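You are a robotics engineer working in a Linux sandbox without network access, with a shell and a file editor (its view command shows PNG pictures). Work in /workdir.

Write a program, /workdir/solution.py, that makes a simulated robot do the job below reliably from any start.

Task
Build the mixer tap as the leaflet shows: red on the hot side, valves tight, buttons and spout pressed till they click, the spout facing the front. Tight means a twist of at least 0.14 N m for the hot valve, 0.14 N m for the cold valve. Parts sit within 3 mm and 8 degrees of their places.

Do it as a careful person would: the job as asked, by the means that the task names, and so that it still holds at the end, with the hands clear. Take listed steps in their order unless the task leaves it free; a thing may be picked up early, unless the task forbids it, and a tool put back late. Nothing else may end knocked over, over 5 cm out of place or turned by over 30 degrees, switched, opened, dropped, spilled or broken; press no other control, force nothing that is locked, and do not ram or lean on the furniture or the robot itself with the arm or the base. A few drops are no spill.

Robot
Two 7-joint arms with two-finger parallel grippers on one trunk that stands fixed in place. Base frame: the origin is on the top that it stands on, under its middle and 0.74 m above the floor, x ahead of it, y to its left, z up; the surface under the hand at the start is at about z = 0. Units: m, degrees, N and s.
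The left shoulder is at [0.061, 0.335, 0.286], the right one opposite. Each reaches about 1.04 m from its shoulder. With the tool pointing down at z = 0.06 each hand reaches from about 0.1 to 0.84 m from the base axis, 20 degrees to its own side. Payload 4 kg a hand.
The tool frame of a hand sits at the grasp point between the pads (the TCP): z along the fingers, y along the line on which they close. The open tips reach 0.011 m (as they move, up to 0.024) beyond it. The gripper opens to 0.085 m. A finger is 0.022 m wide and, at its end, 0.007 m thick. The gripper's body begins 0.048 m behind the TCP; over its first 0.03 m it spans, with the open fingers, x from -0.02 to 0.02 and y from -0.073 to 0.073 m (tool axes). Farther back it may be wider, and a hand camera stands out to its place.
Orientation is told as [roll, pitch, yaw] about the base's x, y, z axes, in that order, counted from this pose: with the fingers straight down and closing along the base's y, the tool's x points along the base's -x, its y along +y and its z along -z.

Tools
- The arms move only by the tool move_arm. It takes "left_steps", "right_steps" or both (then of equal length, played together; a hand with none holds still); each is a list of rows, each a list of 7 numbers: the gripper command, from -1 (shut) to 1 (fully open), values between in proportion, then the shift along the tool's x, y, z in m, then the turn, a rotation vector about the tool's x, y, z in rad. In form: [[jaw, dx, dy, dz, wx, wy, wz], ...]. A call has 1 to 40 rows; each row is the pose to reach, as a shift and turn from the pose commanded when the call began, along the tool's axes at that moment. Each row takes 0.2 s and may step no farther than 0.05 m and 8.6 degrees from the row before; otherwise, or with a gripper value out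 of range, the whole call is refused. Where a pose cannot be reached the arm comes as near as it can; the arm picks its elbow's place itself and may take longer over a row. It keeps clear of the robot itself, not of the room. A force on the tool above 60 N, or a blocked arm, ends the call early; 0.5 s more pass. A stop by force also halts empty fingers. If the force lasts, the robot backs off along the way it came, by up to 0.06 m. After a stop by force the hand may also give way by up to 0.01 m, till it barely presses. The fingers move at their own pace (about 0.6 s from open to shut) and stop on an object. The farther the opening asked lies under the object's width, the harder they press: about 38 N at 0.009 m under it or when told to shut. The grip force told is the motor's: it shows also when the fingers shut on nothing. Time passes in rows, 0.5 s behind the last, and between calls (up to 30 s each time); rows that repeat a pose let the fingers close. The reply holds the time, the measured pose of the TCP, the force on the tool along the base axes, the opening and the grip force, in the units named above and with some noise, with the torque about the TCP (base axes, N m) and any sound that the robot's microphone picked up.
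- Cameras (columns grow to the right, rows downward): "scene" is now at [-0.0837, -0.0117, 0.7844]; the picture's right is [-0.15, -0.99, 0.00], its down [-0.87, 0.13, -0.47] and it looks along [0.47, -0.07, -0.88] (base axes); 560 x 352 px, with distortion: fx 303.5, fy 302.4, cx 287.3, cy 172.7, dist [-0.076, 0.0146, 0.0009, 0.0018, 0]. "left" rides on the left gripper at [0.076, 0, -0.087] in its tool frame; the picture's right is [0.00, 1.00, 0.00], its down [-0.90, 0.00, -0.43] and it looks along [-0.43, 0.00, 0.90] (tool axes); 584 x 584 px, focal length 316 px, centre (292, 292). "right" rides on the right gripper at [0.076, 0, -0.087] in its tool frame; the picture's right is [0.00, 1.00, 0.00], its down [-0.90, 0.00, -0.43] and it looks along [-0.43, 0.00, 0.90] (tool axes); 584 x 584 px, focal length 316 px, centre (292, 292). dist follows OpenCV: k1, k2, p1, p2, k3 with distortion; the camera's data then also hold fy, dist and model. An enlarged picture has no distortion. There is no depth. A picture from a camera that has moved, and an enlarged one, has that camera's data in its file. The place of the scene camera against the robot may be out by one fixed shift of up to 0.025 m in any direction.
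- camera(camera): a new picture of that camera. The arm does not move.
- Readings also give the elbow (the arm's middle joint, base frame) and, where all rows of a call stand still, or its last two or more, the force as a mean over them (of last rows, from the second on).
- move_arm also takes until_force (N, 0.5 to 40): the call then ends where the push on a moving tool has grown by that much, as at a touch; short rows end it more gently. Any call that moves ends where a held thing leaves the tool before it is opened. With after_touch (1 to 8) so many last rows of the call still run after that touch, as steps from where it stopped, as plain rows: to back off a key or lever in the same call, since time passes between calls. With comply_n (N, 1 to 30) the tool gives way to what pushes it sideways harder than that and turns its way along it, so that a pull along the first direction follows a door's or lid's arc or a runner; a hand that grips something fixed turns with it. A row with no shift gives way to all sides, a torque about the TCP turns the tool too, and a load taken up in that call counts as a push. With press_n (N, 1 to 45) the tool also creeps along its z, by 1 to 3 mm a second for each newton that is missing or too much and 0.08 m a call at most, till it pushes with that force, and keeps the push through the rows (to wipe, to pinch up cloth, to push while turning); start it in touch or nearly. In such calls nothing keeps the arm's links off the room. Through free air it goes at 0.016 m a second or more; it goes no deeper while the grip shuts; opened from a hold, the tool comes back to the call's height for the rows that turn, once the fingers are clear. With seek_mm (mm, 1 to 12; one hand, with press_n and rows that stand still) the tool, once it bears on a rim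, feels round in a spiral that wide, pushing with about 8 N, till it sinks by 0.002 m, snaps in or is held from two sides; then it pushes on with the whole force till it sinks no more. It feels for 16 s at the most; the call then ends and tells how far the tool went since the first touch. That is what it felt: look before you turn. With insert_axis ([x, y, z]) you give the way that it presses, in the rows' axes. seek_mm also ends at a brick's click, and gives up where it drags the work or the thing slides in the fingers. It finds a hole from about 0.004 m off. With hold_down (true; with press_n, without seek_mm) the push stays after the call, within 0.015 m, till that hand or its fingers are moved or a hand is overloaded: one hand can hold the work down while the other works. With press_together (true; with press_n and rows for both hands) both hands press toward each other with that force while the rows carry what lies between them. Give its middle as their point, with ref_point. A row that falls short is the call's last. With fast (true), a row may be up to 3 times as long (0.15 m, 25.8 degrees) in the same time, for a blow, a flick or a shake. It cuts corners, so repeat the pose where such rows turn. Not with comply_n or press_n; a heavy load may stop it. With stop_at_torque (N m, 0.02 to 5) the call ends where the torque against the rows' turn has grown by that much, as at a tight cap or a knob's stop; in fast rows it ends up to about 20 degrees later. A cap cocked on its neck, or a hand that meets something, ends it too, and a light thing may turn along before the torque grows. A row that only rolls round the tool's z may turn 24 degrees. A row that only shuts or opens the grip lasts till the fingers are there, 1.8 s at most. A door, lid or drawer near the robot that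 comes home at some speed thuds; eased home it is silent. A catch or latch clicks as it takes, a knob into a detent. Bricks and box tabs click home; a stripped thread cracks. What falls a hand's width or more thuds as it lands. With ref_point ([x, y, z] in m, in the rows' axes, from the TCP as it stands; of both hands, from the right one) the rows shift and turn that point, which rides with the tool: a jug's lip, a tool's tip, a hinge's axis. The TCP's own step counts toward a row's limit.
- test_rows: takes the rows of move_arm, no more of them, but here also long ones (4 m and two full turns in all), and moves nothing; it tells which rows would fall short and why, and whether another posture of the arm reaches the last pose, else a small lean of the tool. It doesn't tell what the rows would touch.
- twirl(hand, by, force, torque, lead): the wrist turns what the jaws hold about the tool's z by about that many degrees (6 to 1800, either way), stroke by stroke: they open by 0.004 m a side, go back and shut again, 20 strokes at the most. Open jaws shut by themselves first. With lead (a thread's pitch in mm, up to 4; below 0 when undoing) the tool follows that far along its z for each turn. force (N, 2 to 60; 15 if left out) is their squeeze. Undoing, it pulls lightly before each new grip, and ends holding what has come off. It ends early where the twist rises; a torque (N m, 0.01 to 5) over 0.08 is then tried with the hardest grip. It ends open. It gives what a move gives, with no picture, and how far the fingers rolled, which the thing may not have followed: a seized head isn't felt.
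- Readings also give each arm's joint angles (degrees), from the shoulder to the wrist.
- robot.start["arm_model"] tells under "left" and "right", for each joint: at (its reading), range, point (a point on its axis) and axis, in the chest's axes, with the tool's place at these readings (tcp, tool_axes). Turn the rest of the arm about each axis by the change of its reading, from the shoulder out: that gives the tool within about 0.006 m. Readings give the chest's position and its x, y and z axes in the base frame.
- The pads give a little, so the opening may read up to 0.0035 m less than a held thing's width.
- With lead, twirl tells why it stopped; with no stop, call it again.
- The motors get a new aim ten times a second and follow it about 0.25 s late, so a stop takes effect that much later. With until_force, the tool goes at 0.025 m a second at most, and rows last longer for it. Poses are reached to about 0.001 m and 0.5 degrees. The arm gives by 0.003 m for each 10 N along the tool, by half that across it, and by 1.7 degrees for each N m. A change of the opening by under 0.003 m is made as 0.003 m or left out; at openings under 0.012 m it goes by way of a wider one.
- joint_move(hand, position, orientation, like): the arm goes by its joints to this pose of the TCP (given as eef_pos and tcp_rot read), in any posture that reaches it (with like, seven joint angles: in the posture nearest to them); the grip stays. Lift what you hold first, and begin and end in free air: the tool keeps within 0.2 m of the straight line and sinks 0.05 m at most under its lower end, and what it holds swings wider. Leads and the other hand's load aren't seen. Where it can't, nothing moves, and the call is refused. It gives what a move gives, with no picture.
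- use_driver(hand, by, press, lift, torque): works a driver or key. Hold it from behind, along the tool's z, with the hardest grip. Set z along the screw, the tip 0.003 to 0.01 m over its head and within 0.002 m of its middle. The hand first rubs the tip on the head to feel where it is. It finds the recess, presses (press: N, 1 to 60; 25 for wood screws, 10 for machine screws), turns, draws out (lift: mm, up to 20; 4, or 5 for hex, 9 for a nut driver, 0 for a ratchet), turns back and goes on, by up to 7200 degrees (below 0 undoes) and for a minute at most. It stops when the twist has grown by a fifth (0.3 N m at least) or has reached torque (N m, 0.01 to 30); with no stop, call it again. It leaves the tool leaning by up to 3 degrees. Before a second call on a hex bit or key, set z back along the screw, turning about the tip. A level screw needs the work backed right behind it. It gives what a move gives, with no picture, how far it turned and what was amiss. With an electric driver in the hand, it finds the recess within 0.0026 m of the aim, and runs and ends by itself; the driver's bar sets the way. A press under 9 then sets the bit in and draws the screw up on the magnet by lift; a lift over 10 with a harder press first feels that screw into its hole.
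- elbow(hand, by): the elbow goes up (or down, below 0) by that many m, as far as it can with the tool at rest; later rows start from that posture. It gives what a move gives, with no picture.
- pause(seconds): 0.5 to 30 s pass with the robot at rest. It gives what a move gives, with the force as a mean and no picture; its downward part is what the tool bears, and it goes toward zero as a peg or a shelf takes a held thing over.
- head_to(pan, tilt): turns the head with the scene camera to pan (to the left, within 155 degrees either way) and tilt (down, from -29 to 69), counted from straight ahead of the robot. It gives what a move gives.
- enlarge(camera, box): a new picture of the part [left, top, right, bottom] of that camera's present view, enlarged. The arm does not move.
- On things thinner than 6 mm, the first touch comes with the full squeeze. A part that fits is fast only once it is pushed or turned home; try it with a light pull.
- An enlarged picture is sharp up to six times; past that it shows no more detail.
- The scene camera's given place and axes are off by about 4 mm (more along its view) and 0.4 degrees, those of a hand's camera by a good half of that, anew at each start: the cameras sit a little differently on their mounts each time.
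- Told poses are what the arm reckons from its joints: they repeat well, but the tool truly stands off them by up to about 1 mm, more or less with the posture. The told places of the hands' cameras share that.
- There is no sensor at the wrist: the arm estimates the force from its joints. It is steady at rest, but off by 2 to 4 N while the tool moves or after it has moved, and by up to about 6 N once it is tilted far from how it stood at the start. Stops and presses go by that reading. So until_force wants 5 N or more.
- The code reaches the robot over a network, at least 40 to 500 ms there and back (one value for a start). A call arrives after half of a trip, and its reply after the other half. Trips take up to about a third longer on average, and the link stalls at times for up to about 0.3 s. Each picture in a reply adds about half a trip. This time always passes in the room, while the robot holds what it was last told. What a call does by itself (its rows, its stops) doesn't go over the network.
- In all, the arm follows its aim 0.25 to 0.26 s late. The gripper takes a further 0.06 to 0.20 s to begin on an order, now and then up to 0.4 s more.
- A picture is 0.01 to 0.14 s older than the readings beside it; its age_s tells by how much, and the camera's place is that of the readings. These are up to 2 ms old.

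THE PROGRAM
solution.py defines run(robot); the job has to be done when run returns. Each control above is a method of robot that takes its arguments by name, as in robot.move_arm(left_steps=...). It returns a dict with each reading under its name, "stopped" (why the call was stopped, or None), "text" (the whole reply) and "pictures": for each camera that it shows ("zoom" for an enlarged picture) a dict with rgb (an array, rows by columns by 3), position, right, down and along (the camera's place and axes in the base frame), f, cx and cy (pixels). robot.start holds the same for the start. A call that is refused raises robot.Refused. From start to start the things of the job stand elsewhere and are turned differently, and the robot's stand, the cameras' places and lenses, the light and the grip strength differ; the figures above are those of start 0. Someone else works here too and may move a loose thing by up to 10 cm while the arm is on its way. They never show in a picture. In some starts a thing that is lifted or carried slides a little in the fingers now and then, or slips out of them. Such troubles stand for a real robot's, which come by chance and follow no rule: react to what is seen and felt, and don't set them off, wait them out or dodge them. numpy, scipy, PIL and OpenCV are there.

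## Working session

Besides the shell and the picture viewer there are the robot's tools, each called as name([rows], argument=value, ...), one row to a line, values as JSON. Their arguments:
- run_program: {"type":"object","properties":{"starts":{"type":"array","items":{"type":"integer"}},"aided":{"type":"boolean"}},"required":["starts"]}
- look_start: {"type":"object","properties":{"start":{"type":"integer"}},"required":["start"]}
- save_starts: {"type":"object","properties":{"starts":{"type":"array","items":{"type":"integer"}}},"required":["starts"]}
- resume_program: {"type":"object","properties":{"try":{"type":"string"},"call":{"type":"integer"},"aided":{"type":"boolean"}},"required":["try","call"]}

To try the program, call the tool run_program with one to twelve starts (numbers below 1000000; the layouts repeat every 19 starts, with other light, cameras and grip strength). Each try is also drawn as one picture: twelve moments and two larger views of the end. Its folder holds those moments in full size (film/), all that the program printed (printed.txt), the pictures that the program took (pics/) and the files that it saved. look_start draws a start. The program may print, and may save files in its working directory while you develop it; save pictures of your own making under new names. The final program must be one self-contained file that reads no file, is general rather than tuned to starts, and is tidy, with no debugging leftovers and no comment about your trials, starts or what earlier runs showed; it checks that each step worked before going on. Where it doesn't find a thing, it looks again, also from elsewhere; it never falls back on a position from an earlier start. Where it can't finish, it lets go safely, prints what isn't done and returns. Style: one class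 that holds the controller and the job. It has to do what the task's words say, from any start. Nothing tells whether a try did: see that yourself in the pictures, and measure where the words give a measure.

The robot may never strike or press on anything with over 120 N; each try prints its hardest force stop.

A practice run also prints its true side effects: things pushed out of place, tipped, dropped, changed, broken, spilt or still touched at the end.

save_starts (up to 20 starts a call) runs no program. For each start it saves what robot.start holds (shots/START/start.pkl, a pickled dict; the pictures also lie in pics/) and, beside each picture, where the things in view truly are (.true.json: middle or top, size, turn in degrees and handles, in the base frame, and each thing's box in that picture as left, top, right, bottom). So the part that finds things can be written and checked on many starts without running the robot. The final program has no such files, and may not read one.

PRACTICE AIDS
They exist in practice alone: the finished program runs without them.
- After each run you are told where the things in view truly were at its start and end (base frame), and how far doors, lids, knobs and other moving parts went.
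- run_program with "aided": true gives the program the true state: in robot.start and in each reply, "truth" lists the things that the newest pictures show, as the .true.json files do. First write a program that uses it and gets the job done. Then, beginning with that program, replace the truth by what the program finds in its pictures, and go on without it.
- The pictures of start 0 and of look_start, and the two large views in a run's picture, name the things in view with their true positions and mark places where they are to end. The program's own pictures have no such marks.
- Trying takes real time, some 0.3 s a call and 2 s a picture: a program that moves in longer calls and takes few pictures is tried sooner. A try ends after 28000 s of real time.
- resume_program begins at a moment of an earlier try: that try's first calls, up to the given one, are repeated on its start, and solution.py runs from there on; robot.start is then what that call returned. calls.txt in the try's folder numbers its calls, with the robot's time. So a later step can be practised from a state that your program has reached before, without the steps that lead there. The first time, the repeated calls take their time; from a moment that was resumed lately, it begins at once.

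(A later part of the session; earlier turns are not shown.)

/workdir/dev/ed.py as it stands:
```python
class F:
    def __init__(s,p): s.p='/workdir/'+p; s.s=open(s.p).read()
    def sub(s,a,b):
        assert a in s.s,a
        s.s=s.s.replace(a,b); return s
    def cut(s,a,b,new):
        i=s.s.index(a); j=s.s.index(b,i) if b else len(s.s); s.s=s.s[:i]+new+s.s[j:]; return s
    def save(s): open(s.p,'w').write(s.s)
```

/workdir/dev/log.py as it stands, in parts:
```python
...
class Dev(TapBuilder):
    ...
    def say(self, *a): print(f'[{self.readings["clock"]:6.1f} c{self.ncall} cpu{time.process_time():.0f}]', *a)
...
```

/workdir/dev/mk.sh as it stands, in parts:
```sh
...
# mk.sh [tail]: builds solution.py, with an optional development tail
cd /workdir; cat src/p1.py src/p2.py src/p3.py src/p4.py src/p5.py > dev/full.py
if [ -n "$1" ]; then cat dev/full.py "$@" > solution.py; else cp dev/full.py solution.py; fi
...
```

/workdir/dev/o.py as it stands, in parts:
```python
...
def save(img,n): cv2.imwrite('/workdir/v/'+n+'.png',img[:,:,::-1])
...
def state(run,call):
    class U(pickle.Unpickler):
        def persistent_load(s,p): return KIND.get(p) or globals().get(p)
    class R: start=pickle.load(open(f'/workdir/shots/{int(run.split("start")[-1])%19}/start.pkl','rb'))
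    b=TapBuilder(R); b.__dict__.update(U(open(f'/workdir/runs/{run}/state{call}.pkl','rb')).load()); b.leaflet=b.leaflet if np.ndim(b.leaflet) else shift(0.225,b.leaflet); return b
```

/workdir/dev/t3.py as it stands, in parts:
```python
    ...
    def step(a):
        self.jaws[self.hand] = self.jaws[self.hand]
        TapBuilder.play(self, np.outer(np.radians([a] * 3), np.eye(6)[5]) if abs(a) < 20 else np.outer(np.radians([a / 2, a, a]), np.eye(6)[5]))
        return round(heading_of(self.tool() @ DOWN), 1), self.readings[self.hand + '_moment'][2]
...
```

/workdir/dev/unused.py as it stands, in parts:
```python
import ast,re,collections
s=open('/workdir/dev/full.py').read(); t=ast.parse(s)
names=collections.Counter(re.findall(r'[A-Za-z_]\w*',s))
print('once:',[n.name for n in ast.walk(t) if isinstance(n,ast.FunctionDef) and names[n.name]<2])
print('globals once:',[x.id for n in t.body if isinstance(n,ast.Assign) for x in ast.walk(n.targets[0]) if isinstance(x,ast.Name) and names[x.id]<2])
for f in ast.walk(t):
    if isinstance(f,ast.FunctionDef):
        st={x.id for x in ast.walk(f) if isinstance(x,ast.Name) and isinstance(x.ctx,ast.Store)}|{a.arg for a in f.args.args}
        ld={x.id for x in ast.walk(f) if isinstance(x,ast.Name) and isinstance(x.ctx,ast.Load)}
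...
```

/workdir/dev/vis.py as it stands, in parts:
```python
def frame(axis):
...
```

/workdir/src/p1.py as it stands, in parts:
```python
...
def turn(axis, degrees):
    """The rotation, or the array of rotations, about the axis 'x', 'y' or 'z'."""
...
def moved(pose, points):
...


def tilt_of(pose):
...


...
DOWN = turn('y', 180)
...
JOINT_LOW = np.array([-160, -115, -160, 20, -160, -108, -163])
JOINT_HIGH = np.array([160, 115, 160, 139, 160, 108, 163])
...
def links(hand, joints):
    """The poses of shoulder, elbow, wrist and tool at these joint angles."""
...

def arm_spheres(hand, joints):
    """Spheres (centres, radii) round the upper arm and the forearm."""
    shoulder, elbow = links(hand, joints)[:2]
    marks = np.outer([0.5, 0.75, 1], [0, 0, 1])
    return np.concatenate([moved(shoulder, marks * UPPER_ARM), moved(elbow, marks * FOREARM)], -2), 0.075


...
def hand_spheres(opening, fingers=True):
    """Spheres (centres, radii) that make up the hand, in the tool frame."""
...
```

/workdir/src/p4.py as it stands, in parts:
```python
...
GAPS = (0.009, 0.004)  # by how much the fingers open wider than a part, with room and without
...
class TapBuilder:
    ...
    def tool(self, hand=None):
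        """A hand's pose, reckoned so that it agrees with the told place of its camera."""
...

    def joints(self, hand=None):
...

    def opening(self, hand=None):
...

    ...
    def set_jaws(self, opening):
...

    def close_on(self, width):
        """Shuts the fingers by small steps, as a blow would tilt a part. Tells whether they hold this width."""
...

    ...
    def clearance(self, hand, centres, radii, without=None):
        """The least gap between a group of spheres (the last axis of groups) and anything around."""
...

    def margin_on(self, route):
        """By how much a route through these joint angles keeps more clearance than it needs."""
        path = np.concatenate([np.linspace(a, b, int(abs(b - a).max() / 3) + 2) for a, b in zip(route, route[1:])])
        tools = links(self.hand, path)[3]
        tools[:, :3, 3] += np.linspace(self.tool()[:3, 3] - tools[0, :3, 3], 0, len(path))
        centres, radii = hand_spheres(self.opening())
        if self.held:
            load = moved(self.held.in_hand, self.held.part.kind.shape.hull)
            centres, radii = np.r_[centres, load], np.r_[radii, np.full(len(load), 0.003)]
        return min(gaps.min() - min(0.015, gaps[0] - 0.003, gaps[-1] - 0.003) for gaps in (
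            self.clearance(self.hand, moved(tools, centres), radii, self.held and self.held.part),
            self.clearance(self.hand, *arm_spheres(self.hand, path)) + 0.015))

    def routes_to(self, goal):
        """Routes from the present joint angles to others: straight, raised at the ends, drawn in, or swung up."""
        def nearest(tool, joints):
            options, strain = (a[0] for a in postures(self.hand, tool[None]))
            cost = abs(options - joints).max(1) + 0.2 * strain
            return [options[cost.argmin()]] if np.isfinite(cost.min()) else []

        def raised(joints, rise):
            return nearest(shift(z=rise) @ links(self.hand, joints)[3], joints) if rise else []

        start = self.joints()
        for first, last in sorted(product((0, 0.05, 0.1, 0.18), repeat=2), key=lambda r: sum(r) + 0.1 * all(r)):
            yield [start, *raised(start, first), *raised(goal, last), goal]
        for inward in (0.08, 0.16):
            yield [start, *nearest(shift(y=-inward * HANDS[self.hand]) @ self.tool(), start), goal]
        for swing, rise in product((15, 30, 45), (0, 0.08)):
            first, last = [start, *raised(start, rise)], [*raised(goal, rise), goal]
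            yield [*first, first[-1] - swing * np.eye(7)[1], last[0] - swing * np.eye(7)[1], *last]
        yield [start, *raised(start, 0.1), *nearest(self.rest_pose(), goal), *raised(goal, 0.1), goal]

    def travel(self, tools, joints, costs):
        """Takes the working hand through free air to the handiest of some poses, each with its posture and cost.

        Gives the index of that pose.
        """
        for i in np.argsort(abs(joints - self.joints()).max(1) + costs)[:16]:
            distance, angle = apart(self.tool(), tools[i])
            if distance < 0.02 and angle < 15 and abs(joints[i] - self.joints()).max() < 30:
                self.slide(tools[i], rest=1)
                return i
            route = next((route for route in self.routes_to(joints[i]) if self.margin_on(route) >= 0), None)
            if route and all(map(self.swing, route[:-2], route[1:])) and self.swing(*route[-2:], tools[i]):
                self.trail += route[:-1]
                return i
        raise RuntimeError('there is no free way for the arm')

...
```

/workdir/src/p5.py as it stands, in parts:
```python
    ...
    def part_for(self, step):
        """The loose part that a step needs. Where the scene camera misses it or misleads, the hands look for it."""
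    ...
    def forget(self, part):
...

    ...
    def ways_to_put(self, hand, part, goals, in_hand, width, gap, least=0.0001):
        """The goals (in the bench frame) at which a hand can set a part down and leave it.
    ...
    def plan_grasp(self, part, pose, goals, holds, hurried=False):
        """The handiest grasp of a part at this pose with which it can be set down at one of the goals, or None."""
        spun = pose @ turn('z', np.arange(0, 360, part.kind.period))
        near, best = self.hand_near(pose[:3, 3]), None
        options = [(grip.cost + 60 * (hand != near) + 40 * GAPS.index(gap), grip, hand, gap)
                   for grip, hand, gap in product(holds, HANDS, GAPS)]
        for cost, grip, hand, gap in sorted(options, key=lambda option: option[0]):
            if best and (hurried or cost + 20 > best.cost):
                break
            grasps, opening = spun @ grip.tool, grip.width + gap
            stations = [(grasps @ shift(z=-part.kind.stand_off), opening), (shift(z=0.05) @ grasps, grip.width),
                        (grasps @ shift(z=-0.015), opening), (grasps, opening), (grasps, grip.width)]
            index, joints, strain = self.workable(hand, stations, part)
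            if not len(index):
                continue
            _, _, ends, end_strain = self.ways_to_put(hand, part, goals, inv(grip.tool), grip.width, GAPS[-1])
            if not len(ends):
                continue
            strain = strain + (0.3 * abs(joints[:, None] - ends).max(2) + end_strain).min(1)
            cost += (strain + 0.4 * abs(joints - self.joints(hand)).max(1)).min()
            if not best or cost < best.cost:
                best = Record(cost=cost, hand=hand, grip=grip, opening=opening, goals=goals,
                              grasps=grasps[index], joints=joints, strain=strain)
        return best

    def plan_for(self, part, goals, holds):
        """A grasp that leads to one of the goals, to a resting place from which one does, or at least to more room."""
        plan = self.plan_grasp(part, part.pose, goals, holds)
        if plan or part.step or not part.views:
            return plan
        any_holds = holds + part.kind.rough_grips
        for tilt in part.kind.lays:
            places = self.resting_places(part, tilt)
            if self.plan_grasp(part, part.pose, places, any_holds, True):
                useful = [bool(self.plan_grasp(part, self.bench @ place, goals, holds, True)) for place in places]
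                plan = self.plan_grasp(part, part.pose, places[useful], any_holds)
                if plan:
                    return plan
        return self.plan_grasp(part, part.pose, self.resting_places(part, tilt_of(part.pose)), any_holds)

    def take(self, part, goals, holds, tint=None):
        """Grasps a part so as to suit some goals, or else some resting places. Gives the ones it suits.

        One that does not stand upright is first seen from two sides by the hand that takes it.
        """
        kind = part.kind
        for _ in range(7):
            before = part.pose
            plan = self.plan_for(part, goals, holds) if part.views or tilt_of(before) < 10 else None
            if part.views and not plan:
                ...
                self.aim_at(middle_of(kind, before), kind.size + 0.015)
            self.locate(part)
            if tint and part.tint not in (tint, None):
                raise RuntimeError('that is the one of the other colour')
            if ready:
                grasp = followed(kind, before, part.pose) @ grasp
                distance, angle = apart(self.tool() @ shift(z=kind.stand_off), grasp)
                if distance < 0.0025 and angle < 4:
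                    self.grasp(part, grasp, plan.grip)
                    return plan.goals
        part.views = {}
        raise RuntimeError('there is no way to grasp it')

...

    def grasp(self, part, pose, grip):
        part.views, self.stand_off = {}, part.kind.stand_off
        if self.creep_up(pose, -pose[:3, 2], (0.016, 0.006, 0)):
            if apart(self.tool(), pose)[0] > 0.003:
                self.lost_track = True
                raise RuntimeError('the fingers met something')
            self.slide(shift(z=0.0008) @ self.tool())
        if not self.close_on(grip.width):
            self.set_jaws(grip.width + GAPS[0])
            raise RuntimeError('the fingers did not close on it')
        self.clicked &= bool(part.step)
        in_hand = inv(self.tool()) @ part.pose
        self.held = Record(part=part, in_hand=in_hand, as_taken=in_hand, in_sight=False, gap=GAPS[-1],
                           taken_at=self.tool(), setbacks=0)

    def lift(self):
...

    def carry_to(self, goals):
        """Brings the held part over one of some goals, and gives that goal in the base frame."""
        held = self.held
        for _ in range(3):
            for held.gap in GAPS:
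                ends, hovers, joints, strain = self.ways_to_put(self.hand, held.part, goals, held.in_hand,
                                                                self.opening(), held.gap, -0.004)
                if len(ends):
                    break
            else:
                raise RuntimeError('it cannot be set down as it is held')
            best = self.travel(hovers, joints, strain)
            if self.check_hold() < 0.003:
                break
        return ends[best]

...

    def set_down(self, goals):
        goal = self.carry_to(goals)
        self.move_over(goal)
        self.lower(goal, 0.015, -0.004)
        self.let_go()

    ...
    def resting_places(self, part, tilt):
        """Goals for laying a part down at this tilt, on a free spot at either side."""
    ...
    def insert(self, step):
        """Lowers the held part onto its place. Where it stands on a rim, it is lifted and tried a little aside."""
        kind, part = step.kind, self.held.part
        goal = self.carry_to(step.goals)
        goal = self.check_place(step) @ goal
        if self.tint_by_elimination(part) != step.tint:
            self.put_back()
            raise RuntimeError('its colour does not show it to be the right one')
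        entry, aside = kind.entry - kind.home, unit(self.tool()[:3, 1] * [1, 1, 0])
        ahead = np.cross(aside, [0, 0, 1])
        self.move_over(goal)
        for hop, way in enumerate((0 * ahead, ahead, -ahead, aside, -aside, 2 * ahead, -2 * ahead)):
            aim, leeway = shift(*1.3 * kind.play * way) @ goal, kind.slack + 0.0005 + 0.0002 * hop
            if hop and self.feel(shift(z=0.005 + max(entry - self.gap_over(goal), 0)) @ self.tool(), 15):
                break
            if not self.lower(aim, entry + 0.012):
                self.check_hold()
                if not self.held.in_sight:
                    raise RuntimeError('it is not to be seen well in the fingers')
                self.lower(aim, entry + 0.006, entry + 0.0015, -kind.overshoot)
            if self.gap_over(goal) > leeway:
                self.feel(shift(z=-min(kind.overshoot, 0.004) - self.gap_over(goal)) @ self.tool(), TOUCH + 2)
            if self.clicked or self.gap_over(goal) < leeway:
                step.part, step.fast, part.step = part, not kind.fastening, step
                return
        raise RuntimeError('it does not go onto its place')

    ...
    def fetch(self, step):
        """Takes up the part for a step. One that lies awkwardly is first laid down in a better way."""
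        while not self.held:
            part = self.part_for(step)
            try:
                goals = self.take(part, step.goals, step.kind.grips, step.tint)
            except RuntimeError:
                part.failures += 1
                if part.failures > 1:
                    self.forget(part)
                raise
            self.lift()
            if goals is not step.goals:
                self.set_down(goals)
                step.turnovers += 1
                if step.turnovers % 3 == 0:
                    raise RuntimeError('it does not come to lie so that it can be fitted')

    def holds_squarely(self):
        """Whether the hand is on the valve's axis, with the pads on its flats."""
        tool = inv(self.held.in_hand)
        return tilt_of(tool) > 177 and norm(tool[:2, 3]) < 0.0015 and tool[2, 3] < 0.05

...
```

```bash
cd /workdir/dev; export OPENBLAS_NUM_THREADS=1; cat > e1.py <<'E'
from ed import F
f=F('src/p5.py')
f.sub('''        in_hand = inv(self.tool()) @ part.pose
        self.held = Record(part=part, in_hand=in_hand, as_taken=in_hand, in_sight=False, gap=GAPS[-1],
                           taken_at=self.tool(), setbacks=0)
''','''        in_hand = inv(self.tool()) @ pose @ inv(plan.grip.tool)
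        self.held = Record(part=part, goals=plan.goals, in_hand=in_hand, as_taken=in_hand, in_sight=False,
                           gap=GAPS[-1], taken_at=self.tool(), setbacks=0)
''')
f.sub("def grasp(self, part, pose, grip):","def grasp(self, part, pose, plan):")
f.sub('''        if not self.close_on(grip.width):
            self.set_jaws(grip.width + GAPS[0])
''','''        if not self.close_on(plan.grip.width):
            self.set_jaws(plan.grip.width + GAPS[0])
''')
f.sub('''                    self.grasp(part, grasp, plan.grip)
                    return plan.goals
''','''                    return self.grasp(part, grasp, plan)
''')
f.sub('''"""Grasps a part so as to suit some goals, or else some resting places. Gives the ones it suits.''','''"""Grasps a part so as to suit some goals, or else some resting places.''')
f.cut("        while not self.held:\n            part = self.part_for","    def holds_squarely",'''        while not self.held or self.held.goals is not step.goals:
            if self.held:
                self.set_down()
                step.turnovers += 1
                if step.turnovers % 3 == 0:
                    raise RuntimeError('it does not come to lie so that it can be fitted')
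            part = self.part_for(step)
            try:
                self.take(part, step.goals, step.kind.grips, step.tint)
            except RuntimeError:
                part.failures += 1
                if part.failures > 1:
                    self.forget(part)
                raise
            self.lift()

''')
f.sub('''    def set_down(self, goals):
        goal = self.carry_to(goals)
''','''    def set_down(self):
        goal = self.carry()
''')
f.sub('''    def carry_to(self, goals):
        """Brings the held part over one of some goals, and gives that goal in the base frame."""''','''    def carry(self):
        """Brings the held part over one of its goals, and gives that goal in the base frame."""''')
f.sub("self.ways_to_put(self.hand, held.part, goals, held.in_hand,","self.ways_to_put(self.hand, held.part, held.goals, held.in_hand,")
f.sub("goal = self.carry_to(step.goals)","goal = self.carry()")
f.sub('''                useful = [bool(self.plan_grasp(part, self.bench @ place, goals, holds, True)) for place in places]
                plan = self.plan_grasp(part, part.pose, places[useful], any_holds)
                if plan:
                    return plan
''','''                sequels = [self.plan_grasp(part, self.bench @ place, goals, holds, True) for place in places]
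                costs = np.array([sequel.cost if sequel else np.inf for sequel in sequels])
                for bar in costs.min() + np.array([30, 70, np.inf]):
                    plan = self.plan_grasp(part, part.pose, places[costs < bar], any_holds)
                    if plan:
                        return plan
''')
f.sub('''        spun = pose @ turn('z', np.arange(0, 360, part.kind.period))
''','''        if not len(goals):
            return None
        spun = pose @ turn('z', np.arange(0, 360, part.kind.period))
''')
f.save()
f=F('src/p4.py')
f.cut('    def margin_on(','    def routes_to(','''    def gaps_on(self, path):
        """The clearance of the working hand with its load, and that of its arm, along a path of joint angles."""
        tools = links(self.hand, path)[3]
        error = (self.tool() - links(self.hand, self.joints())[3])[:3, 3]
        tools[:, :3, 3] += np.outer(np.maximum(1 - abs(path - self.joints()).max(1) / 40, 0), error)
        centres, radii = hand_spheres(self.opening())
        if self.held:
            load = moved(self.held.in_hand, self.held.part.kind.shape.hull)
            centres, radii = np.r_[centres, load], np.r_[radii, np.full(len(load), 0.003)]
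        return np.array([self.clearance(self.hand, moved(tools, centres), radii, self.held and self.held.part),
                         self.clearance(self.hand, *arm_spheres(self.hand, path)) + 0.015])

    def is_free(self, route):
        """Whether a route through these joint angles keeps well clear, or else about as clear as its ends are."""
        gaps = self.gaps_on(path_through(route))
        return (gaps.T >= np.minimum(gaps[:, [0, -1]].min(1) - 0.003, 0.015)).all()

    def detour_to(self, goal):
        """A free route that is found by growing trees of moves from both ends till they meet, or None."""
        ends, chance = np.array([self.joints(), goal]), np.random.default_rng(int(self.readings['clock']))
        end_gaps = self.gaps_on(ends)[..., None] - 0.003

        def free_stretch(a, b):
            path = path_through([a, b])
            need = np.minimum((end_gaps + 0.0004 * abs(path - ends[:, None]).max(2)).min(1), 0.015)
            blocked = (self.gaps_on(path) < need).any(0) | (links(self.hand, path)[3][:, 2, 3] > 0.55)
            return path[max(blocked.argmax() - 2, 0)] if blocked.any() else b

        trees = [[[end]] for end in ends]
        for attempt in range(300):
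            aim = np.clip(chance.normal(ends[attempt % 2], [25, 20, 25, 20, 70, 50, 70]), JOINT_LOW + 8, JOINT_HIGH - 8)
            for tree in trees[::(-1) ** attempt]:
                branch = min(tree, key=lambda branch: norm((branch[-1] - aim) * [3, 3, 2, 2, 1, 1, 0.5]))
                aim = free_stretch(branch[-1], aim)
                tree.append([*branch, aim])
            if np.array_equal(trees[0][-1][-1], trees[1][-1][-1]):
                route, ahead = [ends[0]], [*trees[0][-1][1:], *trees[1][-1][-2::-1]]
                while ahead:
                    skip = max(i for i, joints in enumerate(ahead) if not i or free_stretch(route[-1], joints) is joints)
                    route, ahead = [*route, ahead[skip]], ahead[skip + 1:]
                return route
        return None

''')
f.sub('''        for i in np.argsort(abs(joints - self.joints()).max(1) + costs)[:16]:
''','''        order = np.argsort(abs(joints - self.joints()).max(1) + costs)
        for devious, i in [*product([False], order[:16]), *product([True], order[:3])]:
''')
f.sub('''            route = next((route for route in self.routes_to(joints[i]) if self.margin_on(route) >= 0), None)
''','''            route = self.detour_to(joints[i]) if devious else next(filter(self.is_free, self.routes_to(joints[i])), None)
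''')
f.save()
f=F('src/p1.py')
f.sub('''def arm_spheres(''','''def path_through(route):
    """Joint angles in small steps through those of a route."""
    return np.concatenate([np.linspace(a, b, int(abs(b - a).max() / 3) + 2) for a, b in zip(route, route[1:])])


def arm_spheres(''')
f.save()
f=F('dev/log.py')
f.sub('''    def grasp(self, part, pose, grip):
        super().grasp(part, pose, grip);''','''    def detour_to(self, goal):
        r = super().detour_to(goal); self.say('detour', r and np.round(r).tolist()); return r
    def grasp(self, part, pose, plan):
        grip = plan.grip; super().grasp(part, pose, plan);''')
f.sub('''    def set_down(self, goals):
        self.say('set_down'); super().set_down(goals)''','''    def set_down(self):
        self.say('set_down', len(self.held.goals), 'tilt', round(tilt_of(self.held.goals[0]))); super().set_down()''')
f.save()
E
python3 e1.py; cat > a3.py <<'E'
exec(open('/workdir/dev/o.py').read())
for n,c in (('023_start35',259),('023_start35',260),('023_start35',371),('023_start5',161),('023_start35',577)):
    b=state(n,c); st=[s for s in b.steps if not s.done][0]; h=b.held
    goals=st.goals if c!=371 else b.resting_places(h.part,90)
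    ends,hov,J,S=b.ways_to_put(b.hand,h.part,goals,h.in_hand,b.opening(),GAPS[0],-0.004)
    print(n,c,b.hand,b.joints().round(),len(J))
    for i in np.argsort(abs(J-b.joints()).max(1)+S)[[0,1,-1]]:
        t0=time.time(); R=b.detour_to(J[i])
        if R: P=path_through(R); print('   ',len(R),'sweep',sum(abs(np.diff(R,axis=0)).max(1)).round(),(1000*b.gaps_on(P).min(1)).round(),'tcp',(links(b.hand,P)[3][:,:3,3].min(0)).round(2),(links(b.hand,P)[3][:,:3,3].max(0)).round(2),'lean',tilt_of(links(b.hand,P)[3]@DOWN).max().round(),'%.1fs'%(time.time()-t0))
        else: print('    none','%.1fs'%(time.time()-t0))
E
python3 a3.py
```

```text
023_start35 259 right [ 67.  61. -20.  62.  38.  32.  74.] 8
    5 sweep 243.0 [16. 21.] tcp [ 0.27 -0.11  0.06] [0.57 0.43 0.45] lean 96.0 1.3s
    5 sweep 321.0 [18. 21.] tcp [ 0.12 -0.11  0.06] [0.39 0.48 0.22] lean 82.0 2.3s
    4 sweep 253.0 [16. 20.] tcp [ 0.13 -0.25  0.06] [0.37 0.43 0.36] lean 85.0 2.9s
023_start35 260 right [ 66.  56. -24.  58.  36.  41.  78.] 8
    6 sweep 188.0 [ 4. 17.] tcp [ 0.23 -0.11  0.07] [0.47 0.49 0.19] lean 91.0 5.8s
    5 sweep 153.0 [ 4. 17.] tcp [ 0.23 -0.11  0.07] [0.47 0.44 0.24] lean 98.0 0.9s
    5 sweep 378.0 [ 4. 20.] tcp [ 0.16 -0.11  0.1 ] [0.59 0.43 0.49] lean 112.0 1.4s
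023_start35 371 left [-24.  39.   0. 118.   4.  60.  29.] 19
    2 sweep 16.0 [35. 28.] tcp [0.24 0.43 0.07] [0.26 0.45 0.17] lean 37.0 0.0s
    2 sweep 32.0 [35. 28.] tcp [0.23 0.43 0.07] [0.28 0.46 0.17] lean 37.0 0.0s
    3 sweep 234.0 [28. 28.] tcp [0.24 0.29 0.07] [0.61 0.51 0.32] lean 57.0 0.0s
023_start5 161 right [  2.  28.  30. 135. -62.  30. -53.] 3
    3 sweep 229.0 [36. 40.] tcp [ 0.33 -0.38  0.07] [0.57 0.04 0.55] lean 91.0 1.6s
    3 sweep 231.0 [36. 40.] tcp [ 0.33 -0.38  0.07] [0.56 0.04 0.54] lean 88.0 1.7s
    3 sweep 281.0 [29. 52.] tcp [ 0.33 -0.38  0.07] [0.58 0.06 0.36] lean 81.0 1.1s
023_start35 577 right [74. 58. -6. 65. 20. 27. 82.] 8
    4 sweep 211.0 [18. 19.] tcp [ 0.26 -0.26  0.06] [0.52 0.42 0.27] lean 84.0 0.8s
    4 sweep 197.0 [19. 28.] tcp [ 0.11 -0.17  0.07] [0.37 0.42 0.34] lean 98.0 0.7s
    8 sweep 322.0 [15. 23.] tcp [ 0.12 -0.37  0.08] [0.49 0.42 0.23] lean 95.0 8.4s
```

```bash
cd /workdir; cat dev/mk.sh; dev/mk.sh; wc -l src/*.py solution.py; awk 'length>120' dev/full.py; python3 dev/unused.py; ls dev
```

```text
#!/bin/bash
# mk.sh [tail]: builds solution.py, with an optional development tail
cd /workdir; cat src/p1.py src/p2.py src/p3.py src/p4.py src/p5.py > dev/full.py
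if [ -n "$1" ]; then cat dev/full.py "$@" > solution.py; else cp dev/full.py solution.py; fi
python3 -m py_compile solution.py
   206 src/p1.py
   327 src/p2.py
   281 src/p3.py
   404 src/p4.py
   641 src/p5.py
  1859 solution.py
  3718 total
                    skip = max(i for i, joints in enumerate(ahead) if not i or free_stretch(route[-1], joints) is joints)
            route = self.detour_to(joints[i]) if devious else next(filter(self.is_free, self.routes_to(joints[i])), None)
once: ['__init__']
globals once: []
attrs never read: set()
record fields never read: {None}
a1.py
a2.py
a3.py
base.py
cov.py
e1.py
e2.py
e3.py
e4.py
e5.py
e6.py
e7.py
ed.py
full.py
h1.py
h2.py
h3.py
h4.py
h5.py
k0.py
log.py
lv.py
mk.sh
mod.py
mv.py
o.py
off.py
pl.py
pl2.py
pl3.py
pl4.py
pl5.py
pl6.py
pl7.py
rf.py
s1.py
s2.py
s3.py
s4.py
s4.sh
s5.py
sp1.py
sv.py
t1.py
t2.py
t3.py
t_drop.py
t_plan.py
t_res.py
tr.py
tu_cover.py
tu_hbr.py
tu_spout.py
tu_wv.py
tune.py
unused.py
vis.py
vt.py
w1.py
w2.py
w3.py
```

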